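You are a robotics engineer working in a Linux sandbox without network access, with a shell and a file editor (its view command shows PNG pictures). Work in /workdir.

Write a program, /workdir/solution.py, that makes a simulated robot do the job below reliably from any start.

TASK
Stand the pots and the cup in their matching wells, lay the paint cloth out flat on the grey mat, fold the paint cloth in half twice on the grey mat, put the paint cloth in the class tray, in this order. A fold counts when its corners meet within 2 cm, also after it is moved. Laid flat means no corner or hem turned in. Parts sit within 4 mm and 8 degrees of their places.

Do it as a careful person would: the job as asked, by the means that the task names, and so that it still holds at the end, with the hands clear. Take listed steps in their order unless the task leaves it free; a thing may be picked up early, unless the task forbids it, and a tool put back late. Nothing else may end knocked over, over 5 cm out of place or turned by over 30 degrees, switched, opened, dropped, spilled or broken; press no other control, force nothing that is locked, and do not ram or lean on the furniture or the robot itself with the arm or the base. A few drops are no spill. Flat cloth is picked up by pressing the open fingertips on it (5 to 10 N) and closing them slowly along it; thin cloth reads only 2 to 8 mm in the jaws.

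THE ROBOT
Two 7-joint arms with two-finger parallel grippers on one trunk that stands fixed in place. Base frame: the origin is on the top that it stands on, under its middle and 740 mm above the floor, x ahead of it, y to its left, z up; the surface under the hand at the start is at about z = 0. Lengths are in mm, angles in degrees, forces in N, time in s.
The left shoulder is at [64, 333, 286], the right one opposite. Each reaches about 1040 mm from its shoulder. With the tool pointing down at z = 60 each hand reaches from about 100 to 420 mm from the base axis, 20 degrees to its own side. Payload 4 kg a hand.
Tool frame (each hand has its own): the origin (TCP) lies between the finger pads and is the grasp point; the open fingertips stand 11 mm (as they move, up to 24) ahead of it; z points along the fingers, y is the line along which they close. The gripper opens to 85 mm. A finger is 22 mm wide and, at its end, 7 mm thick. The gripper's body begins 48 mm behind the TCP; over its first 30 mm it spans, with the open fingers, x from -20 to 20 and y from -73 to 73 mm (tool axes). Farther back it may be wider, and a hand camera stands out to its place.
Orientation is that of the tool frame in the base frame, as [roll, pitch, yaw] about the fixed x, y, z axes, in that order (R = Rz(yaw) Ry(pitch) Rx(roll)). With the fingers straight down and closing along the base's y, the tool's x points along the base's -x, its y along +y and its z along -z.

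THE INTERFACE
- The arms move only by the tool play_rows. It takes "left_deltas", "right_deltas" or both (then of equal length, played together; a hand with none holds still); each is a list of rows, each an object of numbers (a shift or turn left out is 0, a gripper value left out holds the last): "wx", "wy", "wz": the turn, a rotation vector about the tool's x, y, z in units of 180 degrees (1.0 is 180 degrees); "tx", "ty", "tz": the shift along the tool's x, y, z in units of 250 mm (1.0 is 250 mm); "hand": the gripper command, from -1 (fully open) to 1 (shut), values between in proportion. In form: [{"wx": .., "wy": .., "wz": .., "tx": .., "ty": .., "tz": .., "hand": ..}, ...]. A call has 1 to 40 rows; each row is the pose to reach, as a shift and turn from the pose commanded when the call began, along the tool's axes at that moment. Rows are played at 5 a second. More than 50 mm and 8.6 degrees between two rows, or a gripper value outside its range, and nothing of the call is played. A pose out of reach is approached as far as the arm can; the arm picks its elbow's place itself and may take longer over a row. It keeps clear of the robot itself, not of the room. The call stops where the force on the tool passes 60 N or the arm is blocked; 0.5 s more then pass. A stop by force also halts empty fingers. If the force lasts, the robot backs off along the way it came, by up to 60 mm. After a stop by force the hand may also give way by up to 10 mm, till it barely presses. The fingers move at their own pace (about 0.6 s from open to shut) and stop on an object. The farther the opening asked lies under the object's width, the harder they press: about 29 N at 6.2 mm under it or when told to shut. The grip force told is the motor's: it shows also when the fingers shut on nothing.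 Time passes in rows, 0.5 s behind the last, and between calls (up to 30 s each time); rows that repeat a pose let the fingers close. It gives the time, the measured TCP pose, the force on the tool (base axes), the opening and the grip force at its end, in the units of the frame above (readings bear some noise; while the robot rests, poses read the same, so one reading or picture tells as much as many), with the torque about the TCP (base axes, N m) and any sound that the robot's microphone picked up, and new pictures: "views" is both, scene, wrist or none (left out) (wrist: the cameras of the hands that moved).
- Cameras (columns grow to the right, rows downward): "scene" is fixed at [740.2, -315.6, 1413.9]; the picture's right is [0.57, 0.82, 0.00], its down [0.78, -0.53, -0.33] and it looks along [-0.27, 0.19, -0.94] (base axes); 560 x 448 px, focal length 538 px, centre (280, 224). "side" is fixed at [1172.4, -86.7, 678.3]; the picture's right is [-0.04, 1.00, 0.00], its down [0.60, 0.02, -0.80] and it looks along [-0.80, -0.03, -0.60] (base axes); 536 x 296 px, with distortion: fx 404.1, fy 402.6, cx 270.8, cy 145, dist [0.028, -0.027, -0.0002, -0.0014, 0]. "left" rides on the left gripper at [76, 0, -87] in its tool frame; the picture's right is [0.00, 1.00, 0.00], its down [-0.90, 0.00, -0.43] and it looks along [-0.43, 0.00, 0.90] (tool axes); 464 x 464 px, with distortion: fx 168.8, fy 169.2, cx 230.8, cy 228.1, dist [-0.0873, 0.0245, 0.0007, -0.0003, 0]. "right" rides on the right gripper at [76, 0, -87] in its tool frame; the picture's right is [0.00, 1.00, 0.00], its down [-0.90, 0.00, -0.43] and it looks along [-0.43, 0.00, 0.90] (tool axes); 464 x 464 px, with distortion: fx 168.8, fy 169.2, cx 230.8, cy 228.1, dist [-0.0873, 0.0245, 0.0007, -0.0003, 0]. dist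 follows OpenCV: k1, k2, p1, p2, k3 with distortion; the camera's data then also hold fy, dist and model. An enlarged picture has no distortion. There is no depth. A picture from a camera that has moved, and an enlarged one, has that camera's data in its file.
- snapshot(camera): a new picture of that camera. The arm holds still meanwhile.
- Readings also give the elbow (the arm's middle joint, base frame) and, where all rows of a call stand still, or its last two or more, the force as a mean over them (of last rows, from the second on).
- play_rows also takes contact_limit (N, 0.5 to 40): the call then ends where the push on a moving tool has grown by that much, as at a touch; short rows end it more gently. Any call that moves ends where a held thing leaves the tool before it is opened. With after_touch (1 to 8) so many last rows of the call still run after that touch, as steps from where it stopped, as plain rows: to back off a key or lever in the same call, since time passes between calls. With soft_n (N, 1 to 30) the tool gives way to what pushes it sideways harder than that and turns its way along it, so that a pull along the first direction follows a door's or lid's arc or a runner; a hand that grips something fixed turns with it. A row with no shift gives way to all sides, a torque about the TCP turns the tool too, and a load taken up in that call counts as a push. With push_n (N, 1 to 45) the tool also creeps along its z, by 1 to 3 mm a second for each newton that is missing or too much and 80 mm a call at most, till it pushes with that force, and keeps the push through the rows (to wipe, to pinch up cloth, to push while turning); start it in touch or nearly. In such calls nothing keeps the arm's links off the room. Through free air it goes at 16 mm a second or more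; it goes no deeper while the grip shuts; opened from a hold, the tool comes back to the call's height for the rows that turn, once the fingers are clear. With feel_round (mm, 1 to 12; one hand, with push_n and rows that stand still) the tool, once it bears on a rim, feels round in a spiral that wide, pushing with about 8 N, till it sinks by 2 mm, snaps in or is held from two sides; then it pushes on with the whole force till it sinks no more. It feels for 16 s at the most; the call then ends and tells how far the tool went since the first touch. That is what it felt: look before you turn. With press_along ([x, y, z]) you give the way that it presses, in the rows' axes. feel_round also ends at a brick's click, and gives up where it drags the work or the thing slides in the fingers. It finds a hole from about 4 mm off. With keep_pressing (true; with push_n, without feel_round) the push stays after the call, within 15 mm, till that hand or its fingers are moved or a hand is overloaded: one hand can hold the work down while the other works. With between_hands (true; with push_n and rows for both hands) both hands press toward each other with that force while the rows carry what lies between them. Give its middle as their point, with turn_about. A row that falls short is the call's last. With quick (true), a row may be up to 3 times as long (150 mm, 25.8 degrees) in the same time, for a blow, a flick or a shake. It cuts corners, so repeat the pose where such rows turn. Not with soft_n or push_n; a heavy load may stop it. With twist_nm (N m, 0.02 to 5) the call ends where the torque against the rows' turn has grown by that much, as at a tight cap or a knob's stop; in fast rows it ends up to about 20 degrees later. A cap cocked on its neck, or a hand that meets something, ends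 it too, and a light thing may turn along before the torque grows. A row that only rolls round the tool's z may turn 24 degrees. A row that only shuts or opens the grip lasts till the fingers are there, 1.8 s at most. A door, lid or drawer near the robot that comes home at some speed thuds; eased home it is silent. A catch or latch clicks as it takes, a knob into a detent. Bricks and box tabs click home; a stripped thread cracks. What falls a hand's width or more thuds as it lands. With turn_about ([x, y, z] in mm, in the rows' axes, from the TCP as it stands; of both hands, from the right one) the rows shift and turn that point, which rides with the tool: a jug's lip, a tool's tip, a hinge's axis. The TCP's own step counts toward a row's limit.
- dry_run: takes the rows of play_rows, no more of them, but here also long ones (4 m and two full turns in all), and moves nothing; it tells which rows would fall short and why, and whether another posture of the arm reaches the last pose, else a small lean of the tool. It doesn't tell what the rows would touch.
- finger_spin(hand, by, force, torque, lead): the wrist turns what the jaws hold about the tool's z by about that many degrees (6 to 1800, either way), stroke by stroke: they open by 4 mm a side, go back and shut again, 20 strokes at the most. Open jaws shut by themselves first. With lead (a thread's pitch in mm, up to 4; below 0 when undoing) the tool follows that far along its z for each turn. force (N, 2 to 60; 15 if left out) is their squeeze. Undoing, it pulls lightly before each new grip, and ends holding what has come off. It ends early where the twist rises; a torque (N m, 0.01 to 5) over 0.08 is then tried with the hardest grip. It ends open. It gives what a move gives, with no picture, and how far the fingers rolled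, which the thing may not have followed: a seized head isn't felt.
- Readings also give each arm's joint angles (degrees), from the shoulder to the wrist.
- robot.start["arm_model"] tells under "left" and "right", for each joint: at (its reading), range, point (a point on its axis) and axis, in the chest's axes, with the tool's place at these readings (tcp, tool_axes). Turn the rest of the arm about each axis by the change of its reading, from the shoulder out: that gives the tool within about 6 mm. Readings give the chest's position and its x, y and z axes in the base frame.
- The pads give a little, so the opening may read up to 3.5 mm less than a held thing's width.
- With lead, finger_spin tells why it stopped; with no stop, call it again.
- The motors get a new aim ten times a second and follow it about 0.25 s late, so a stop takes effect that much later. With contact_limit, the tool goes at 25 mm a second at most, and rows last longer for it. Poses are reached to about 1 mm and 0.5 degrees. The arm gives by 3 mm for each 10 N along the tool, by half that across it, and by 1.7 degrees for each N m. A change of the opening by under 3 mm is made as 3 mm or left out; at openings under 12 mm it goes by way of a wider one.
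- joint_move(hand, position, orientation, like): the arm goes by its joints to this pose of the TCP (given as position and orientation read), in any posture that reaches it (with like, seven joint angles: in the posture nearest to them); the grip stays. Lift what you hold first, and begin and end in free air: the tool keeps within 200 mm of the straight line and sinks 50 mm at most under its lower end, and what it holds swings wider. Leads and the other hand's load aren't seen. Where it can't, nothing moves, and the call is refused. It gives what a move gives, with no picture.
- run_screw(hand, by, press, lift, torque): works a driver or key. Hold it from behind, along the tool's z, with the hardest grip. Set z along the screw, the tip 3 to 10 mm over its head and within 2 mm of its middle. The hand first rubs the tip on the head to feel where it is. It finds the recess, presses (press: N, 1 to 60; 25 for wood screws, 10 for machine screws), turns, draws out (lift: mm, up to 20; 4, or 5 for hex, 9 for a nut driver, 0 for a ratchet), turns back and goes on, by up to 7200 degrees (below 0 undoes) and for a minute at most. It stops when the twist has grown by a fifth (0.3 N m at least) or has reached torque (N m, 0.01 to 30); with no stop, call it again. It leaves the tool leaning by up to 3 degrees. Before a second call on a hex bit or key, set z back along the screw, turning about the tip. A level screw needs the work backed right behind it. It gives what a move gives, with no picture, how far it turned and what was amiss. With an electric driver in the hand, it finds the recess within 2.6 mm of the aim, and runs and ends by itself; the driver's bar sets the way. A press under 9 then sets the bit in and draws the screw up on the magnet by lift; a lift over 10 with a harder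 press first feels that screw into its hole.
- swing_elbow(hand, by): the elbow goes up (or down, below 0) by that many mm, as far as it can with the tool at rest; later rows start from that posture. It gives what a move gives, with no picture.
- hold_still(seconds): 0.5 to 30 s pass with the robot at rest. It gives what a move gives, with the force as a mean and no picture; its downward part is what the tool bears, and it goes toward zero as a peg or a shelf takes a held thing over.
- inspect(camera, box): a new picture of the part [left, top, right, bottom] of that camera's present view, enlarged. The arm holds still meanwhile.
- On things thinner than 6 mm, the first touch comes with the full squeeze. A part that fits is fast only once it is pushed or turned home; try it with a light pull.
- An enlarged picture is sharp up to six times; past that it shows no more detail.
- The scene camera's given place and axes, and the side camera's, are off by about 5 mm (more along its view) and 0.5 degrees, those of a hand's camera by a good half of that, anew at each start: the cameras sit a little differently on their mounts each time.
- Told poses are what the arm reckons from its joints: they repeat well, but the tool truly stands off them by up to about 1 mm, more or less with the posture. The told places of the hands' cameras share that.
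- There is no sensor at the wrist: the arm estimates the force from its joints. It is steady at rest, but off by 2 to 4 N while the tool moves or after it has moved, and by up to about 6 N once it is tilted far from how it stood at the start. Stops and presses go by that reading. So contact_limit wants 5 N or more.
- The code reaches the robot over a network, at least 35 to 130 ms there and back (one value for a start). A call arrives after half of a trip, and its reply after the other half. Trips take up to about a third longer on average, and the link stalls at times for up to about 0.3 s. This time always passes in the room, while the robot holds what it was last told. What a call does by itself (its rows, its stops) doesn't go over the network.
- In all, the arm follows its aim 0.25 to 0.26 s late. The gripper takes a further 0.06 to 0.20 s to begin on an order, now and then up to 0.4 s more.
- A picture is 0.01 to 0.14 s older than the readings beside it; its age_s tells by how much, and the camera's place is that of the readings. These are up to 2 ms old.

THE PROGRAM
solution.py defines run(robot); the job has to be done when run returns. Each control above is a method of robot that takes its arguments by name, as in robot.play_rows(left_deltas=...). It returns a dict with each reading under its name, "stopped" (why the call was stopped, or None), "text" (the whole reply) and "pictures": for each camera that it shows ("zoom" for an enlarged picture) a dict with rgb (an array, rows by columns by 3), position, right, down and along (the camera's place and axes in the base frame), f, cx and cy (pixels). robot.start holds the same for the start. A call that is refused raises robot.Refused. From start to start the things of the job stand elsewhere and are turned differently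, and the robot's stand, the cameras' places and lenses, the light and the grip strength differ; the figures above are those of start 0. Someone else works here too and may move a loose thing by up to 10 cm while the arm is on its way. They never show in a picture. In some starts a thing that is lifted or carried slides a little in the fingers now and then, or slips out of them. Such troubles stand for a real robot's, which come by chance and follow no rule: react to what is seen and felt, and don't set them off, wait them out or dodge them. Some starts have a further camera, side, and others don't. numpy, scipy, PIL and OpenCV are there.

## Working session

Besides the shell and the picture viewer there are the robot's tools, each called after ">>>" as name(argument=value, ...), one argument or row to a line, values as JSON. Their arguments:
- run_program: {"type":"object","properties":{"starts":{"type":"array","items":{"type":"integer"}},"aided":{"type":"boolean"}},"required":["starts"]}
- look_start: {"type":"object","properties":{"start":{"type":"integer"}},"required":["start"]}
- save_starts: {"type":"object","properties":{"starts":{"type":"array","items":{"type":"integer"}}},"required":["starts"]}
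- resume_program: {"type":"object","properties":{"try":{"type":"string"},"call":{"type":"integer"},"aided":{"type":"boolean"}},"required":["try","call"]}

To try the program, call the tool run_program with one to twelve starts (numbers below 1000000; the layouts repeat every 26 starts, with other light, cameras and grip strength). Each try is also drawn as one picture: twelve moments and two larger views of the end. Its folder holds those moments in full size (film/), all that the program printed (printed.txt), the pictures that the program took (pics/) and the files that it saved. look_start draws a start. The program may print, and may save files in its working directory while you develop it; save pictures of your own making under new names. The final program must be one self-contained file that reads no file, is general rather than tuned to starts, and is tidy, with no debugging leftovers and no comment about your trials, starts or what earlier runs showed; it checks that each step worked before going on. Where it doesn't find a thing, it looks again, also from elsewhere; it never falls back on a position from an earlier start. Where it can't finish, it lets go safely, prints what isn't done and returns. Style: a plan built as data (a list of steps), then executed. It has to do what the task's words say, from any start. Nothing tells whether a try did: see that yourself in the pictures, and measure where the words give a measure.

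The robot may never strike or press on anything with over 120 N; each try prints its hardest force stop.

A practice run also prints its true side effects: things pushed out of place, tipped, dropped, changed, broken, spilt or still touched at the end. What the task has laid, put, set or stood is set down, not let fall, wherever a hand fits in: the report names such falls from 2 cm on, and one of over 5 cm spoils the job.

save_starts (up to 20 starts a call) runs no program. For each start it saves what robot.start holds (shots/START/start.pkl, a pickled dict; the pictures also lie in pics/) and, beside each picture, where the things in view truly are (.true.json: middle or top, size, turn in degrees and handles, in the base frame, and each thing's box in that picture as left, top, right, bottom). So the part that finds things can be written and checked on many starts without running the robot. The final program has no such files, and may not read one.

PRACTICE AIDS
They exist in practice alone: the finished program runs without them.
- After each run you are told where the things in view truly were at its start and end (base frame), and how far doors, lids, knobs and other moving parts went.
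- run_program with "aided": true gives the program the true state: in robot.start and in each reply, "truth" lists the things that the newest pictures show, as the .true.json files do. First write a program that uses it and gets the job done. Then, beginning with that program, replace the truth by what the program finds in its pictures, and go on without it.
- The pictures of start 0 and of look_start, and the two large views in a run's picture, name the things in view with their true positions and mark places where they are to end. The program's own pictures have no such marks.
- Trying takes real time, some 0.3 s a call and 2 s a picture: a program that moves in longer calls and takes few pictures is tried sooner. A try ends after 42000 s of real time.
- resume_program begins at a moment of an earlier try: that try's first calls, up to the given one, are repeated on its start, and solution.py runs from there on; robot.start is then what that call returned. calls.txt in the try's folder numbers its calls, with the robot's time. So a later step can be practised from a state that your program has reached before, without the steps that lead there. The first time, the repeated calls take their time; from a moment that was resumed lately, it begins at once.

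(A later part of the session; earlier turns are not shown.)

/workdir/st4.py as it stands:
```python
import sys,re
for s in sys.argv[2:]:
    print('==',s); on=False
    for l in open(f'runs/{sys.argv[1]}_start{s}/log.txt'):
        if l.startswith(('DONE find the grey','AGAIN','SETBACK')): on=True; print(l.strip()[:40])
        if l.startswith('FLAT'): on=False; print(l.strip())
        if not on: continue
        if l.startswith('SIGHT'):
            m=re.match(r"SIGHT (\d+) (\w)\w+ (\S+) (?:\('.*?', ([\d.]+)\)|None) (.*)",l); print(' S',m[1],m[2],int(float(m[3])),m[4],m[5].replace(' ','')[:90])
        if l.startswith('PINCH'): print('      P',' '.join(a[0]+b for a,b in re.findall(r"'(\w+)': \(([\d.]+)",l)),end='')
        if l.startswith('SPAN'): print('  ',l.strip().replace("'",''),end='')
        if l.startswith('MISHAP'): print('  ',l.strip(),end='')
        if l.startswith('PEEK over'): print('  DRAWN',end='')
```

```bash
cd /workdir && python3 st4.py 048 230 212 219 222 220 | cut -c1-190
```

```text
== 230
DONE find the grey mat 137.5
 S 1 r 143 0.28 []
      P r6.4 S 2 l 178 0.17 []
   MISHAP the hands found no way to take the cloth S 3 l 200 0.28 [(1,4,-1,0.88,1.0),(2,5,1,0.63,1.0)]
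      P l7.6   SPAN long or diagonal 185 {left: 0.58, right: -0.18}   MISHAP the hands found no way to take the cloth   MISHAP the hands found no way to take the cloth S 4 r 250 0.31 [(3,74,
      P l6.9 S 5 r 287 0.35 [(2,32,-1,0.97,1.0)]
      P r3.9   SPAN long or diagonal 366 {left: 0.4, right: 0.67} S 6 l 321 0.08 []
   MISHAP the hands found no way to take the cloth S 7 l 344 0.35 [(0,2,-1,1.0,1.0),(3,64,1,0.95,0.3)]
      P l4.4   SPAN long or diagonal 421 {left: 0.7, right: 0.52} S 8 r 381 0.52 [(3,5,1,0.99,1.0),(2,5,-1,0.55,1.0)]
 S 9 r 388 0.57 [(3,5,1,0.99,1.0),(0,42,-1,0.83,1.0)]
      P l4.4 S 10 r 423 0.39 [(1,4,1,0.99,1.0),(2,113,-1,0.95,1.0)]
      P r8.7   SPAN long or diagonal 435 {left: 0.54, right: 0.69} S 11 l 463 0.5 [(2,1,-1,0.91,1.0),(3,127,-1,0.8,1.0)]
 S 12 r 471 0.54 [(2,4,-1,0.92,1.0),(3,129,-1,0.81,1.0),(1,17,1,0.65,1.0)]
      P r7.1 S 13 l 504 0.43 [(3,3,1,1.0,1.0),(0,21,-1,0.66,1.0)]
      P l5.3   SPAN long or diagonal 414 {left: 0.36, right: 0.47} S 14 l 534 0.44 [(3,3,1,0.98,1.0),(1,2,-1,0.95,1.0)]
 S 15 r 542 0.46 [(3,5,1,0.99,1.0),(1,1,-1,0.95,1.0)]
      P l2.3 S 16 r 573 0.42 [(1,3,1,0.99,1.0),(2,43,-1,0.97,1.0)]
      P r4.8   SPAN long or diagonal 438 {left: 0.84, right: 0.69} S 17 r 608 0.57 [(1,34,1,0.96,1.0),(2,3,-1,0.82,1.0)]
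 S 18 r 615 0.59 [(1,33,1,0.96,1.0),(2,4,-1,0.81,1.0)]
      P l2.3 r2.3   SPAN short 231 {left: 0.81, right: 0.96} S 19 l 658 0.38 [(3,3,1,1.0,1.0),(3,124,-1,0.95,0.3)]
      P l2.3   SPAN long or diagonal 407 {left: 1.0, right: 0.81} S 20 r 686 0.54 [(2,3,-1,0.94,1.0),(0,3,1,0.91,1.0),(1,32,1,0.85,0.9)]
 S 21 r 694 0.55 [(2,4,-1,0.94,1.0),(0,3,1,0.88,1.0),(1,30,1,0.83,1.0)]
      P l2.3 r10.3   SPAN short 237 {left: 0.94, right: 0.53} S 22 r 737 0.3 [(3,73,-1,0.73,1.0)]
      P r3.9   SPAN long or diagonal 411 {left: 0.79, right: 0.15} S 23 r 771 0.5 [(3,3,-1,0.99,1.0),(1,43,1,0.91,0.0)]
 S 24 r 779 0.51 [(3,3,-1,0.99,1.0)]
      P r3.7 S 25 l 810 0.39 [(2,4,1,0.93,1.0),(1,50,-1,0.78,1.0)]
      P l6.4   SPAN long or diagonal 375 {left: 0.63, right: 0.54} S 26 r 841 0.81 [(0,2,-1,1.0,1.0),(3,15,1,0.94,1.0),(2,27,-1,0.83,0.3),(1,30,1,0.87,0.1)]
== 212
DONE find the grey mat 137.3
 S 1 r 142 0.3 [(3,4,-1,0.93,1.0)]
      P l2.7 S 2 r 178 0.36 [(2,40,-1,0.82,1.0)]
      P r4.4   SPAN long or diagonal 410 {left: 0.78, right: 0.15} S 3 r 211 0.51 [(0,1,1,0.99,1.0),(2,2,-1,0.63,1.0),(3,7,-1,0.58,1.0)]
 S 4 r 217 0.54 [(0,2,1,0.99,1.0),(2,4,-1,0.63,1.0)]
      P l4.1 S 5 r 252 0.42 [(2,2,1,0.99,1.0),(1,131,-1,0.96,1.0)]
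      P r2.7   SPAN long or diagonal 439 {left: 0.54, right: 0.99} S 6 l 286 0.54 [(3,1,1,0.99,1.0),(1,3,-1,0.93,1.0),(0,5,1,0.66,1.0)]
 S 7 r 293 0.57 [(3,1,1,0.99,1.0),(2,16,1,0.92,1.0),(1,2,-1,0.92,1.0),(0,7,1,0.78,0.3),(0,82,-1,0.85,0.0)]
      P l4.4 r4.4   SPAN long 373 {left: 0.48, right: 0.62} S 8 l 329 0.77 [(2,3,-1,1.0,1.0),(3,2,1,0.98,1.0),(0,34,-1,0.8,0.3)]
  DRAWN S 9 r 348 1.0 [(0,2,-1,1.0,1.0),(3,1,1,1.0,1.0),(2,1,-1,0.99,1.0),(1,2,1,0.95,1.0)]
FLAT 348.1 1.0
AGAIN 466.6
 S 13 r 473 0.26 [(1,3,1,1.0,1.0),(3,134,-1,0.99,1.0)]
      P r4.1 S 14 l 501 0.23 [(3,2,1,0.95,1.0),(0,65,-1,0.93,1.0)]
      P l4.4   SPAN long or diagonal 272 {left: 0.65, right: -0.45} S 15 r 550 0.23 [(1,78,1,0.83,1.0),(2,7,-1,0.62,1.0)]
      P r5.3   SPAN long or diagonal 393 {left: 0.5, right: 0.32} S 16 r 585 0.32 [(2,65,-1,0.9,1.0),(1,31,1,0.73,1.0)]
      P r12.4   SPAN long or diagonal 387 {left: 0.35, right: 0.6} S 17 l 616 0.11 []
   MISHAP the hands found no way to take the cloth S 18 l 638 0.47 [(3,2,-1,0.98,1.0)]
      P l4.8   SPAN long or diagonal 439 {left: 0.68, right: 0.45} S 19 r 672 0.48 [(0,2,1,0.99,1.0),(2,4,-1,0.92,1.0)]
 S 20 r 677 0.51 [(0,3,1,1.0,1.0),(2,3,-1,0.91,1.0)]
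 S 21 r 680 0.51 [(0,2,1,1.0,1.0),(2,4,-1,0.89,1.0),(3,22,-1,0.59,1.0)]
      P l5.3 r2.4   SPAN short 234 {left: 0.29, right: 1.0} S 22 l 724 0.34 []
      P l8.8   SPAN long or diagonal 394 {left: 0.15, right: 0.85} S 23 l 754 0.49 [(1,2,1,0.99,1.0),(2,4,-1,0.56,1.0)]
 S 24 r 770 0.49 [(1,1,1,1.0,1.0)]
      P l3.2 S 25 r 804 0.41 [(3,51,1,1.0,1.0),(0,63,-1,0.99,1.0)]
      P r3.2   SPAN long or diagonal 416 {left: 0.85, right: 1.0} S 26 l 834 0.4 [(0,3,-1,0.9,1.0),(1,4,1,0.68,1.0),(1,79,-1,0.67,1.0),(2,4,1,0.62,1.0)]
 S 27 r 841 0.41 [(0,3,-1,0.9,1.0),(1,81,-1,0.71,1.0),(3,33,1,0.71,1.0),(1,3,1,0.7,1.0),(2,2,1,0.63,1.0)]
      P l7.7 S 28 r 876 0.39 [(2,3,1,0.87,1.0),(1,4,1,0.78,1.0),(2,105,-1,0.64,0.9)]
      P r4.1   SPAN long or diagonal 440 {left: 0.45, right: 0.57} S 29 l 911 0.48 [(3,3,1,0.99,1.0),(0,5,-1,0.63,1.0)]
 S 30 r 918 0.49 [(3,4,1,1.0,1.0),(0,2,-1,0.65,1.0)]
      P l5.3 S 31 r 954 0.39 [(1,3,1,0.99,1.0),(2,79,-1,0.93,1.0)]
== 219
DONE find the grey mat 174.8
 S 1 r 178 0.27 []
      P l2.4 S 2 r 211 0.59 [(1,5,-1,1.0,1.0),(2,58,1,0.71,1.0)]
      P r2.4   SPAN long or diagonal 418 {left: 0.3, right: 1.0} S 3 l 241 0.64 [(0,0,1,1.0,1.0)]
      P l4.8   SPAN long or diagonal 375 {left: 0.7, right: 0.85} S 4 l 276 0.79 [(2,5,-1,1.0,1.0),(3,3,1,1.0,1.0),(0,47,-1,0.96,1.0)]
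  DRAWN S 5 r 305 1.0 [(3,2,1,1.0,1.0),(1,7,1,1.0,1.0),(0,7,-1,0.99,1.0),(2,5,-1,0.98,1.0)]
FLAT 305.9 1.0
AGAIN 434.6
 S 9 r 440 0.26 [(3,127,-1,1.0,1.0),(1,6,1,1.0,1.0)]
      P l5.1 S 10 r 477 0.32 [(3,100,1,0.92,1.0),(0,5,-1,0.85,1.0),(2,42,1,0.69,0.8),(2,42,1,0.69,0.7)]
      P r7.1   SPAN long or diagonal 286 {left: -0.45, right: 0.62} S 11 l 523 0.38 [(2,4,1,0.94,1.0),(1,107,-1,0.83,1.0)]
      P l5.1   SPAN long or diagonal 437 {left: 0.64, right: 0.47} S 12 r 556 0.41 [(3,6,-1,0.84,0.3),(1,2,1,0.6,1.0)]
      P r0.0   MISHAP the cloth left the right hand S 13 r 569 0.4 [(3,5,-1,0.68,1.0),(1,2,1,0.58,1.0)]
 S 14 r 576 0.41 [(3,4,-1,0.69,1.0)]
      P l4.4 S 15 r 610 0.29 [(1,5,-1,0.94,1.0),(2,6,1,0.92,1.0)]
      P r4.1   SPAN long or diagonal 367 {left: 0.24, right: 0.64} S 16 l 645 0.38 [(2,3,-1,0.99,1.0),(3,56,1,0.8,1.0),(0,23,-1,0.88,0.0)]
   MISHAP the hands found no way to take the cloth S 17 l 666 0.38 [(3,4,1,0.99,1.0),(0,62,-1,1.0,1.0)]
      P l2.0   SPAN long or diagonal 439 {left: 0.99, right: 0.49} S 18 r 697 0.4 [(2,3,-1,1.0,1.0),(0,3,1,0.64,1.0),(1,57,1,0.58,1.0)]
 S 19 r 704 0.44 [(2,4,-1,1.0,1.0),(0,7,1,0.62,1.0),(1,57,1,0.61,1.0)]
      P l2.4 S 20 r 735 0.37 []
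      P r4.1   SPAN long or diagonal 424 {left: 0.85, right: 0.15} S 21 r 768 0.44 [(1,3,1,1.0,1.0),(0,10,1,0.68,1.0)]
 S 22 r 783 0.44 [(1,2,1,1.0,1.0),(0,13,1,0.69,1.0)]
      P l2.4 S 23 r 810 0.41 [(3,4,1,1.0,1.0),(0,58,-1,0.99,1.0)]
      P r2.4   SPAN long or diagonal 438 {left: 0.85, right: 1.0} S 24 l 839 0.56 [(0,3,-1,0.96,1.0),(3,7,1,0.7,0.7)]
 S 25 r 846 0.61 [(0,3,-1,0.93,1.0),(3,23,1,0.7,0.9),(1,9,1,0.55,1.0)]
      P l2.4 r2.0   SPAN short 241 {left: 0.93, right: 0.7} S 26 r 889 0.37 [(2,5,1,0.85,1.0),(1,2,1,0.76,1.0)]
      P r2.4   SPAN long or diagonal 436 {left: 0.78, right: 0.85} S 27 l 919 0.42 [(3,1,1,0.99,1.0),(0,2,-1,0.77,1.0)]
      P l7.1   SPAN long or diagonal 370 {left: 0.69, right: 0.7} S 28 l 954 0.08 []
   MISHAP the hands found no way to take the cloth S 29 l 975 0.33 []
== 222
DONE find the grey mat 140.6
 S 1 r 145 0.28 [(1,27,-1,0.8,1.0),(3,6,-1,0.75,1.0)]
      P l3.6 S 2 r 181 0.39 [(1,6,-1,0.99,1.0),(1,83,1,0.94,1.0)]
      P r3.2   SPAN long or diagonal 438 {left: 0.3, right: 0.99} S 3 l 216 0.54 [(0,2,1,0.98,1.0),(2,6,-1,0.97,1.0)]
      P l3.2   SPAN long or diagonal 388 {left: 0.98, right: 0.84} S 4 r 252 0.8 [(2,4,-1,1.0,1.0),(3,2,1,1.0,1.0),(1,36,1,0.94,1.0),(0,43,-1,0.75,0.4)]
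  DRAWN S 5 r 274 0.81 [(2,4,-1,1.0,1.0),(3,3,1,1.0,1.0),(0,49,-1,1.0,1.0),(1,34,1,0.99,1.0)]
      P l2.8 r3.6   SPAN long 374 {left: 1.0, right: 0.7} S 6 r 308 0.75 [(0,2,1,1.0,1.0),(1,4,-1,0.99,1.0),(2,9,1,0.88,0.7),(3,46,-1,0.72,0.5)]
  DRAWN S 7 r 337 1.0 [(3,2,-1,1.0,1.0),(0,2,1,1.0,1.0),(2,4,1,0.99,1.0),(1,4,-1,0.99,1.0)]
FLAT 337.9 1.0
AGAIN 459.6
 S 11 r 462 0.26 [(3,140,-1,0.99,1.0),(2,2,1,0.98,1.0)]
      P l3.6 S 12 r 494 0.31 [(0,3,1,0.75,1.0),(3,83,-1,0.7,1.0),(1,16,-1,0.64,1.0)]
      P r3.2   SPAN long or diagonal 275 {left: -0.45, right: 0.75} S 13 l 540 0.37 [(1,75,-1,1.0,1.0),(2,3,1,1.0,1.0)]
      P l2.8   SPAN long or diagonal 437 {left: 1.0, right: 0.6} S 14 r 572 0.54 [(1,2,1,1.0,1.0),(3,4,-1,0.99,1.0),(0,46,1,0.6,1.0)]
 S 15 r 579 0.56 [(1,3,1,1.0,1.0),(3,3,-1,1.0,1.0),(0,46,1,0.58,1.0)]
 S 16 r 582 0.56 [(3,4,-1,1.0,1.0),(1,3,1,1.0,1.0)]
      P l3.2 S 17 r 617 0.57 [(0,4,-1,1.0,1.0),(3,3,1,1.0,1.0)]
      P r4.0   SPAN long or diagonal 412 {left: 0.85, right: 0.7} S 18 r 652 0.54 [(2,2,1,1.0,1.0),(0,3,-1,0.93,1.0),(3,32,1,0.81,1.0)]
 S 19 r 658 0.56 [(2,3,1,1.0,1.0),(0,3,-1,0.92,1.0),(3,32,1,0.79,1.0)]
      P l2.8 r4.0   SPAN short 219 {left: 0.92, right: 0.49} S 20 r 704 0.38 [(2,3,-1,1.0,1.0),(2,140,1,0.97,0.0)]
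      P r2.8   SPAN long or diagonal 436 {left: 0.77, right: 1.0} S 21 l 738 0.55 [(3,4,1,0.99,1.0),(0,4,-1,0.99,1.0)]
 S 22 r 747 0.56 [(0,1,-1,1.0,1.0),(3,2,1,1.0,1.0)]
      P l2.8 r4.0   SPAN short 258 {left: 1.0, right: 0.7} S 23 r 783 0.84 [(1,2,-1,1.0,1.0),(2,5,1,0.9,1.0)]
  DRAWN S 24 r 803 1.0 [(0,3,1,1.0,1.0),(3,5,-1,0.99,1.0),(1,2,-1,0.98,1.0),(2,2,1,0.98,1.0)]
FLAT 803.8 1.0
== 220
DONE find the grey mat 351.3
 S 1 r 356 0.27 [(1,29,-1,0.69,1.0)]
      P l4.8 S 2 r 393 0.33 [(1,4,-1,1.0,1.0)]
      P r2.4   SPAN long or diagonal 274 {left: np.float32(-0.13), right: 1.0} S 3 l 430 0.45 [(3,3,-1,1.0,1.0),(0,121,1,0.92,1.0)]
      P l3.2   SPAN long or diagonal 428 {left: 1.0, right: 0.85} S 4 r 466 0.46 [(0,1,1,0.96,1.0),(1,2,-1,0.93,1.0),(1,84,1,0.94,0.9),(2,1,-1,0.83,1.0),(0,82,1,0.6,1.0)]
 S 5 r 474 0.47 [(0,1,1,0.95,1.0),(1,1,-1,0.92,1.0),(1,85,1,0.91,0.9),(2,0,-1,0.83,1.0),(3,25,-1,0.72,1.0)
      P l2.4 r2.4   SPAN long 382 {left: 0.95, right: 0.92} S 6 r 505 0.76 [(2,3,-1,0.99,1.0),(3,3,1,0.99,1.0),(1,38,1,0.92,0.9),(0,12,-1,0.68,0.6)]
  DRAWN S 7 r 524 1.0 [(1,5,1,1.0,1.0),(0,2,-1,1.0,1.0),(2,3,-1,1.0,1.0),(3,3,1,0.97,1.0)]
FLAT 524.9 1.0
AGAIN 643.9
 S 11 r 652 0.28 [(3,133,-1,1.0,1.0),(1,4,1,0.98,1.0)]
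      P r2.0 S 12 l 682 0.38 [(0,4,1,0.82,1.0)]
      P l4.8   SPAN long or diagonal 300 {left: 0.15, right: -0.15} S 13 r 731 0.41 [(1,3,1,0.99,1.0),(2,124,-1,0.94,0.0)]
      P r2.4   SPAN long or diagonal 408 {left: -0.0, right: 0.99} S 14 l 761 0.51 [(0,1,1,0.99,1.0),(2,1,-1,0.96,1.0),(1,0,1,0.56,1.0)]
 S 15 r 774 0.53 [(0,1,1,1.0,1.0),(2,2,-1,0.96,1.0),(1,19,1,0.62,1.0)]
      P l2.4 r2.0   SPAN short 247 {left: 0.96, right: 0.62} S 16 r 809 0.82 [(3,4,-1,1.0,1.0),(0,3,1,0.91,1.0)]
  DRAWN S 17 r 835 1.0 [(2,5,1,1.0,1.0),(3,2,-1,0.98,1.0),(0,3,1,0.98,1.0),(1,19,-1,0.97,0.3)]
      P l2.4 r6.8   SPAN short 252 {left: 1.0, right: 0.67} S 18 r 874 0.85 [(3,3,-1,0.99,1.0),(0,3,1,0.92,1.0)]
  DRAWN S 19 r 899 1.0 [(2,5,1,1.0,1.0),(3,2,-1,0.99,1.0),(0,4,1,0.98,1.0),(1,22,-1,1.0,0.2)]
      P l2.4 r2.4   SPAN short 257 {left: 1.0, right: 1.0} S 20 r 938 0.86 [(3,3,-1,0.99,1.0),(0,4,1,0.92,1.0)]
  DRAWN S 21 r 966 1.0 [(2,5,1,1.0,1.0),(3,2,-1,0.98,1.0),(0,4,1,0.98,1.0),(1,25,-1,0.98,0.0)]
      P l8.3 r2.4   SPAN short 259 {left: 0.7, right: 0.98} S 22 l 1000 0.86 [(3,4,-1,0.99,1.0),(0,2,1,0.95,1.0)]
  DRAWN S 23 r 1023 1.0 [(2,4,1,1.0,1.0),(3,3,-1,0.99,1.0),(0,4,1,0.98,1.0),(1,25,-1,1.0,0.0)]
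      P l2.4 r2.4   SPAN short 257 {left: 1.0, right: 1.0} S 24 r 1056 0.85 [(3,3,-1,0.99,1.0),(0,4,1,0.94,1.0)]
  DRAWN S 25 r 1083 1.0 [(2,5,1,1.0,1.0),(3,2,-1,0.99,1.0),(0,3,1,0.98,1.0),(1,26,-1,1.0,0.0)]
      P l2.4 r2.4   SPAN short 256 {left: 1.0, right: 1.0}
```

```bash
cd /workdir && python3 st4.py 048 208 211 214 217 224 227 229 | cut -c1-190
```

```text
== 208
DONE find the grey mat 129.7
 S 1 r 134 0.28 []
      P r2.4 S 2 l 171 0.44 [(0,3,1,1.0,1.0),(3,31,-1,0.8,0.3)]
      P l4.1   SPAN long or diagonal 383 {left: 0.7, right: 0.27} S 3 r 207 0.55 [(1,5,-1,0.96,1.0),(2,60,1,0.96,0.8)]
 S 4 r 219 0.6 [(1,4,-1,0.95,1.0),(0,2,1,0.93,1.0),(2,60,1,0.96,0.7),(0,78,-1,0.88,0.3)]
      P l3.6 r8.0   SPAN short 206 {left: 0.65, right: 0.66} S 5 l 265 0.35 [(3,72,1,0.63,1.0)]
      P l2.8   SPAN long or diagonal 366 {left: 0.45, right: 0.51} S 6 l 298 0.47 [(0,3,1,0.93,1.0),(1,3,-1,0.87,1.0),(3,2,1,0.74,1.0),(0,79,-1,0.9,0.0)]
 S 7 r 309 0.49 [(0,6,1,0.93,1.0),(1,1,-1,0.8,1.0),(3,2,1,0.74,1.0),(0,78,-1,0.93,0.0)]
      P l2.8 r3.2   SPAN long 383 {left: 0.93, right: 0.8} S 8 r 356 0.75 [(2,3,-1,1.0,1.0),(3,4,1,0.99,1.0),(1,48,1,0.89,1.0),(0,25,-1,0.69,0.6)]
  DRAWN S 9 r 385 1.0 [(0,4,-1,1.0,1.0),(1,2,1,1.0,1.0),(2,3,-1,1.0,1.0),(3,3,1,1.0,1.0)]
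FLAT 385.5 1.0
AGAIN 522.2
 S 13 r 525 0.27 [(1,5,1,1.0,1.0),(3,138,-1,0.99,1.0)]
      P r2.4 S 14 l 559 0.45 [(3,2,-1,0.61,1.0)]
      P l4.1   SPAN long or diagonal 256 {left: 0.11, right: -0.15} S 15 r 606 0.36 [(2,3,-1,0.91,1.0)]
      P r2.8   SPAN long or diagonal 413 {left: -0.04, right: 0.91} S 16 l 641 0.48 [(3,1,1,0.99,1.0),(0,41,-1,0.61,1.0)]
      P l2.0   SPAN long or diagonal 374 {left: 0.99, right: 0.76} S 17 r 673 0.68 [(0,3,1,1.0,1.0),(1,1,-1,1.0,1.0),(2,16,1,0.93,1.0)]
  DRAWN S 18 r 697 0.99 [(0,2,1,1.0,1.0),(2,4,1,1.0,1.0),(1,1,-1,0.99,1.0),(3,3,-1,0.98,1.0)]
FLAT 697.2 0.99
== 211
DONE find the grey mat 136.4
 S 1 r 141 0.29 [(3,6,-1,0.81,1.0)]
      P l2.8 S 2 r 177 0.42 [(1,3,-1,1.0,1.0),(2,27,1,0.68,1.0)]
      P r2.8   SPAN long or diagonal 439 {left: 0.66, right: 1.0} S 3 l 210 0.52 [(0,3,1,0.98,1.0),(3,19,-1,0.93,1.0),(2,33,-1,0.91,0.0)]
 S 4 r 218 0.54 [(0,2,1,0.99,1.0),(3,14,-1,0.92,1.0),(2,33,-1,0.88,0.0)]
      P l3.2 r3.2   SPAN short 245 {left: 0.92, right: 0.99} S 5 l 256 0.76 [(2,3,-1,1.0,1.0),(1,2,1,0.97,1.0)]
  DRAWN S 6 r 277 1.0 [(3,5,1,1.0,1.0),(0,5,-1,1.0,1.0),(1,1,1,0.99,1.0),(2,2,-1,0.98,1.0)]
FLAT 277.9 1.0
AGAIN 414.1
 S 10 r 417 0.27 [(2,3,1,1.0,1.0),(3,133,-1,0.99,1.0)]
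      P r3.7 S 11 l 452 0.43 [(0,6,1,1.0,1.0)]
      P l3.2   MISHAP the cloth left the left hand S 12 l 494 0.33 [(3,4,-1,0.92,1.0)]
      P l2.3   SPAN long or diagonal 359 {left: 0.92, right: -0.6} S 13 r 524 0.49 [(0,2,1,1.0,1.0),(2,4,-1,0.65,1.0)]
      P r2.8   SPAN long or diagonal 374 {left: 0.77, right: 0.65} S 14 r 557 0.78 [(0,1,1,0.99,1.0),(1,1,-1,0.92,1.0),(2,22,1,0.79,1.0)]
  DRAWN S 15 r 578 1.0 [(3,3,-1,1.0,1.0),(0,1,1,1.0,1.0),(1,0,-1,0.99,1.0),(2,3,1,0.92,1.0)]
FLAT 578.5 1.0
AGAIN 708.3
 S 19 r 715 0.26 [(2,3,1,0.99,1.0),(3,132,-1,0.96,1.0)]
      P r6.0 S 20 l 749 0.25 [(0,5,1,0.96,1.0),(3,83,-1,0.9,1.0)]
      P l3.7   SPAN long or diagonal 274 {left: 0.66, right: -0.45} S 21 r 793 0.34 [(2,4,-1,0.96,1.0),(1,7,1,0.91,1.0)]
      P r2.8   SPAN long or diagonal 400 {left: 0.51, right: 0.96} S 22 l 829 0.52 [(1,3,-1,0.97,1.0),(2,36,1,0.73,0.6)]
 S 23 r 837 0.55 [(1,1,-1,0.93,1.0)]
      P l3.2 S 24 r 872 0.41 [(3,3,-1,0.99,1.0),(3,141,1,0.95,0.0)]
      P r2.8   SPAN long or diagonal 439 {left: 0.78, right: 0.99} S 25 l 905 0.53 [(2,3,1,1.0,1.0),(0,3,-1,0.99,1.0),(1,39,-1,0.89,1.0)]
 S 26 r 913 0.54 [(2,1,1,1.0,1.0),(0,2,-1,0.99,1.0),(1,29,-1,0.91,1.0)]
      P l2.3 r3.9   SPAN short 232 {left: 0.91, right: 0.7} S 27 r 962 0.41 [(3,4,-1,1.0,1.0),(0,132,1,0.96,0.9)]
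== 214
DONE find the grey mat 140.4
 S 1 r 145 0.3 [(1,28,-1,0.61,1.0)]
      P l2.8 S 2 r 181 0.72 [(1,2,-1,1.0,1.0),(2,3,1,0.95,1.0)]
      P r4.8   SPAN long or diagonal 438 {left: 0.3, right: 0.7} S 3 l 217 0.6 [(0,6,1,0.99,1.0),(3,7,-1,0.93,0.9)]
 S 4 r 233 0.62 [(0,0,1,1.0,1.0),(3,5,-1,0.95,0.9)]
      P l3.1 r2.8   SPAN short 257 {left: 0.95, right: 1.0} S 5 l 272 0.85 [(2,8,-1,1.0,1.0),(1,8,1,0.91,1.0)]
  DRAWN S 6 r 295 1.0 [(3,5,1,1.0,1.0),(2,3,-1,0.98,1.0),(0,1,-1,0.97,1.0),(1,2,1,0.97,1.0)]
      P l7.6 r7.6   SPAN short 259 {left: 0.7, right: 0.67} S 7 r 327 0.9 [(2,4,-1,1.0,1.0),(1,1,1,0.96,1.0)]
  DRAWN S 8 r 348 1.0 [(3,4,1,1.0,1.0),(0,2,-1,1.0,1.0),(1,1,1,0.99,1.0),(2,4,-1,0.99,1.0)]
FLAT 348.7 1.0
AGAIN 479.2
 S 12 r 487 0.26 [(3,135,-1,0.98,1.0),(1,4,1,0.89,1.0)]
      P r3.9 S 13 l 525 0.42 [(3,3,1,0.97,1.0),(3,107,-1,0.95,0.0)]
      P l3.1   SPAN long or diagonal 333 {left: 0.95, right: -0.45} S 14 r 576 0.39 [(1,72,1,0.74,1.0),(2,3,-1,0.57,1.0)]
      P r3.9   SPAN long or diagonal 385 {left: 0.8, right: 0.27} S 15 r 625 0.12 []
   MISHAP the hands found no way to take the cloth   MISHAP the hands found no way to take the cloth   MISHAP the hands found no way to take the cloth S 16 r 651 0.25 []
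      P l7.3 S 17 r 687 0.33 [(2,102,-1,0.97,1.0),(1,3,1,0.94,1.0)]
      P r6.4   SPAN long or diagonal 367 {left: np.float32(-0.03), right: 0.67} S 18 l 723 0.35 [(2,3,-1,0.84,1.0)]
 S 19 r 730 0.36 [(2,10,-1,0.8,0.3)]
      P l4.5 S 20 r 765 0.42 [(3,7,1,0.89,1.0),(0,7,1,0.82,1.0),(1,2,1,0.8,1.0)]
      P r3.6   SPAN long or diagonal 439 {left: 0.35, right: 0.52} S 21 l 800 0.44 [(1,6,1,0.99,1.0)]
      P l3.6   MISHAP the cloth left the right hand S 22 r 845 0.34 [(0,76,-1,0.95,1.0),(3,7,1,0.86,1.0)]
      P r3.9   SPAN long or diagonal 423 {left: 0.54, right: 0.56} S 23 l 881 0.49 [(2,8,1,0.99,1.0),(0,7,-1,0.96,1.0)]
 S 24 r 888 0.55 [(2,3,1,1.0,1.0),(0,2,-1,0.94,1.0),(3,41,1,0.63,1.0)]
      P l3.9 S 25 r 923 0.29 []
== 217
DONE find the grey mat 141.0
 S 1 r 146 0.27 []
      P l8.0 S 2 r 177 0.33 [(1,1,-1,0.94,1.0)]
      P r2.8   SPAN long or diagonal 280 {left: np.float32(-0.11), right: 0.94} S 3 l 220 0.4 [(3,8,-1,1.0,1.0),(0,58,1,0.96,1.0)]
      P l4.8   SPAN long or diagonal 438 {left: 0.7, right: 0.79} S 4 l 257 0.57 [(0,3,1,1.0,1.0),(3,37,-1,0.99,1.0)]
 S 5 r 265 0.58 [(0,5,1,0.99,1.0),(3,33,-1,0.99,1.0)]
      P l7.2 r2.4   SPAN short 222 {left: 0.69, right: 0.99} S 6 l 305 0.36 []
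      P l4.8   SPAN long or diagonal 386 {left: np.float32(0.15), right: 0.84} S 7 l 338 0.46 [(3,8,-1,0.88,1.0),(2,27,-1,0.71,1.0),(1,62,1,0.56,1.0)]
 S 8 r 346 0.47 [(3,4,-1,0.87,1.0),(2,22,-1,0.77,1.0),(1,64,1,0.59,1.0)]
      P l4.4 S 9 r 381 0.42 [(1,6,-1,0.86,1.0),(2,3,-1,0.71,1.0),(1,76,1,0.89,0.3)]
      P r2.4   SPAN long or diagonal 439 {left: 0.42, right: 0.86} S 10 l 410 0.52 [(2,3,-1,0.85,1.0),(3,27,-1,0.72,1.0),(0,32,1,0.96,0.0)]
      P l2.4   SPAN long or diagonal 377 {left: 0.96, right: 0.71} S 11 r 440 0.69 [(2,5,-1,0.99,1.0),(3,4,1,0.99,1.0),(1,25,1,0.83,1.0)]
  DRAWN S 12 r 460 1.0 [(1,3,1,1.0,1.0),(0,3,-1,1.0,1.0),(3,4,1,1.0,1.0),(2,6,-1,0.99,1.0)]
FLAT 460.3 1.0
AGAIN 587.1
 S 16 r 592 0.27 [(3,133,-1,0.95,1.0),(1,5,1,0.88,1.0)]
      P r4.0 S 17 l 626 0.44 []
      P l2.8   SPAN long or diagonal 235 {left: 0.39, right: -0.45} S 18 r 664 0.45 [(2,3,-1,1.0,1.0),(1,81,1,0.78,0.3)]
      P r4.8   SPAN long or diagonal 393 {left: 0.24, right: 0.7} S 19 l 698 0.38 [(3,4,1,0.96,1.0)]
      P l5.6   SPAN long or diagonal 366 {left: 0.66, right: 0.55} S 20 r 733 0.71 [(0,4,1,1.0,1.0),(1,4,-1,0.99,1.0),(2,14,1,0.76,0.9),(3,39,-1,0.74,0.4)]
  DRAWN S 21 r 752 0.77 [(0,5,1,1.0,1.0),(1,6,-1,0.98,1.0),(2,38,1,0.93,1.0),(3,56,-1,0.92,1.0)]
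      P l5.2 r4.4   SPAN long 375 {left: 0.7, right: 0.68} S 22 r 786 0.84 [(3,4,1,1.0,1.0),(2,7,-1,1.0,1.0)]
  DRAWN S 23 r 805 1.0 [(3,5,1,1.0,1.0),(2,6,-1,0.99,1.0),(1,4,1,0.99,1.0),(0,3,-1,0.99,1.0)]
FLAT 805.1 1.0
== 224
DONE find the grey mat 159.8
 S 1 r 164 0.3 []
      P l4.3 S 2 r 201 0.37 [(1,3,-1,1.0,1.0)]
      P r3.5   SPAN long or diagonal 315 {left: np.float32(-0.09), right: 0.7} S 3 l 237 0.7 [(0,7,1,0.98,1.0)]
      P l2.3   SPAN long or diagonal 373 {left: 0.98, right: 0.55} S 4 r 267 0.8 [(2,1,-1,0.99,1.0),(3,6,1,0.98,1.0),(1,31,1,0.91,1.0)]
  DRAWN S 5 r 295 1.0 [(3,5,1,1.0,1.0),(0,4,-1,1.0,1.0),(1,3,1,1.0,1.0),(2,2,-1,0.98,1.0)]
FLAT 295.2 1.0
AGAIN 423.2
 S 9 r 426 0.27 [(3,138,-1,0.99,1.0),(2,4,1,0.91,1.0)]
      P r9.0 S 10 l 461 0.12 []
   MISHAP the hands found no way to take the cloth S 11 r 478 0.17 [(0,48,-1,0.9,0.9)]
      P l8.2 S 12 r 508 0.11 [(0,13,-1,0.82,1.0)]
   MISHAP the hands found no way to take the cloth S 13 r 529 0.16 [(1,46,1,0.76,1.0),(0,27,-1,0.9,0.0)]
      P l8.6 S 14 r 560 0.1 []
   MISHAP the hands found no way to take the cloth S 15 r 579 0.15 [(1,39,1,0.73,1.0),(0,25,-1,0.88,0.5)]
      P l9.0 S 16 r 612 0.1 []
   MISHAP the hands found no way to take the cloth S 17 r 632 0.15 [(3,39,-1,0.87,1.0),(1,23,1,0.71,1.0)]
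      P l8.6 S 18 r 668 0.13 []
   MISHAP the hands found no way to take the cloth S 19 r 688 0.15 [(1,42,-1,0.8,1.0),(1,55,1,0.78,1.0)]
 S 20 r 690 0.15 [(1,44,-1,0.89,1.0),(1,45,1,0.8,1.0)]
      P l12.1 S 21 r 720 0.12 []
   MISHAP the hands found no way to take the cloth S 22 r 749 0.16 [(3,37,-1,0.8,1.0),(1,25,1,0.75,1.0)]
      P l9.8 S 23 r 780 0.12 []
   MISHAP the hands found no way to take the cloth S 24 r 799 0.16 [(1,35,1,0.82,1.0),(0,37,-1,0.62,1.0)]
 S 25 r 802 0.16 [(1,37,1,0.77,1.0),(0,40,-1,0.71,1.0)]
      P l6.2 S 26 r 832 0.13 []
== 227
DONE find the grey mat 144.5
 S 1 r 149 0.27 []
      P l3.6 S 2 r 187 0.37 [(1,0,-1,1.0,1.0)]
      P r2.5   SPAN long or diagonal 316 {left: -0.04, right: 1.0} S 3 l 224 0.67 [(0,9,1,0.77,1.0)]
      P l3.2   SPAN long or diagonal 376 {left: 0.77, right: 0.85} S 4 l 258 0.74 [(2,4,-1,1.0,1.0),(3,4,1,0.99,1.0),(0,39,-1,0.9,0.9),(1,5,1,0.6,0.9)]
  DRAWN S 5 r 279 0.78 [(3,5,1,1.0,1.0),(2,6,-1,1.0,1.0),(1,47,1,0.99,1.0),(0,45,-1,0.97,0.8)]
      P l2.9 r2.9   SPAN long 375 {left: 1.0, right: 1.0} S 6 r 314 0.85 [(0,4,1,1.0,1.0),(1,3,-1,1.0,1.0),(2,43,1,0.71,1.0),(3,24,-1,0.71,0.6)]
  DRAWN S 7 r 334 1.0 [(0,4,1,1.0,1.0),(2,4,1,1.0,1.0),(1,3,-1,1.0,1.0),(3,3,-1,0.99,1.0)]
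FLAT 334.1 1.0
AGAIN 451.1
 S 11 r 453 0.28 [(2,7,1,0.95,1.0),(3,131,-1,0.9,0.9)]
      P r2.2 S 12 l 483 0.39 [(3,3,1,0.86,1.0),(0,8,1,0.7,1.0)]
      P l2.9   SPAN long or diagonal 273 {left: 0.86, right: -0.15} S 13 r 530 0.23 [(1,6,1,0.9,1.0)]
      P r8.6   SPAN long or diagonal 340 {left: 0.71, right: 0.15} S 14 r 567 0.31 [(1,4,-1,0.86,1.0)]
      P r2.5   SPAN long or diagonal 438 {left: 0.56, right: 0.86} S 15 l 603 0.34 [(2,8,-1,0.79,0.3)]
 S 16 r 623 0.34 [(2,4,-1,0.75,1.0)]
      P l4.3 S 17 r 660 0.28 []
      P r3.6   SPAN long or diagonal 309 {left: 0.3, right: 0.07} S 18 r 700 0.31 [(0,76,-1,0.68,1.0)]
      P r4.0   SPAN long or diagonal 371 {left: 0.15, right: 0.38} S 19 l 735 0.09 []
   MISHAP the hands found no way to take the cloth S 20 l 762 0.28 []
      P l6.5   SPAN long or diagonal 353 {left: np.float32(0.1), right: 0.23} S 21 l 794 0.29 []
      P l6.1   SPAN long or diagonal 354 {left: np.float32(0.08), right: 0.08} S 22 l 832 0.28 []
      P l4.0   SPAN long or diagonal 348 {left: np.float32(0.05), right: -0.07} S 23 r 869 0.25 []
== 229
DONE find the grey mat 136.4
 S 1 r 141 0.29 []
      P l2.0 S 2 r 173 0.68 [(1,4,-1,1.0,1.0),(2,5,1,1.0,1.0)]
      P r3.3   SPAN long or diagonal 418 {left: 0.27, right: 1.0} S 3 l 202 0.6 [(0,3,1,1.0,1.0),(3,3,-1,0.95,1.0)]
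 S 4 r 211 0.65 [(0,2,1,1.0,1.0),(3,5,-1,0.98,1.0)]
      P l2.9 r3.3   SPAN short 245 {left: 0.98, right: 1.0} S 5 l 248 0.83 [(2,3,-1,0.99,1.0),(1,1,1,0.91,1.0)]
  DRAWN S 6 r 269 1.0 [(0,2,-1,1.0,1.0),(1,0,1,1.0,1.0),(3,5,1,0.99,1.0),(2,2,-1,0.99,1.0)]
FLAT 269.4 1.0
AGAIN 403.5
 S 10 r 407 0.26 [(1,3,1,1.0,1.0),(3,136,-1,0.98,1.0)]
      P l4.0 S 11 r 440 0.22 [(3,6,1,0.84,1.0),(0,53,-1,0.84,1.0)]
      P r13.6   SPAN long or diagonal 279 {left: -0.45, right: 0.54} S 12 l 479 0.27 [(1,26,1,0.96,1.0),(2,37,-1,0.95,1.0)]
      P l8.8   SPAN long or diagonal 372 {left: 0.66, right: 0.39} S 13 r 508 0.07 []
   MISHAP the hands found no way to take the cloth S 14 r 531 0.26 [(3,100,-1,1.0,1.0),(0,4,1,0.92,1.0)]
      P r6.4   SPAN long or diagonal 376 {left: 0.51, right: 0.7} S 15 l 566 0.11 []
   MISHAP the hands found no way to take the cloth S 16 l 588 0.28 [(2,87,1,0.86,1.0)]
      P l11.7   SPAN long or diagonal 391 {left: 0.15, right: 0.55} S 17 l 618 0.39 [(2,3,1,0.95,1.0),(1,10,1,0.55,1.0)]
      P l2.9   SPAN long or diagonal 376 {left: 0.95, right: 0.4} S 18 r 653 0.1 []
   MISHAP the hands found no way to take the cloth S 19 r 677 0.35 [(0,4,1,1.0,1.0),(0,85,-1,0.94,0.2)]
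      P r3.3   SPAN long or diagonal 438 {left: 0.8, right: 1.0} S 20 l 711 0.55 [(3,2,-1,0.97,1.0)]
 S 21 r 718 0.58 [(0,27,1,0.97,1.0),(3,2,-1,0.96,1.0)]
      P l2.9 r4.0   SPAN short 231 {left: 0.96, right: 0.67} S 22 r 764 0.51 [(1,5,-1,1.0,1.0),(2,3,1,1.0,1.0)]
      P r2.4   SPAN long or diagonal 420 {left: 0.81, right: 1.0} S 23 l 797 0.65 [(0,0,1,0.99,1.0)]
      P l6.8   SPAN long or diagonal 372 {left: 0.69, right: 0.85} S 24 l 831 0.74 [(3,1,1,1.0,1.0),(2,2,-1,1.0,1.0),(0,20,-1,0.79,1.0)]
  DRAWN
```

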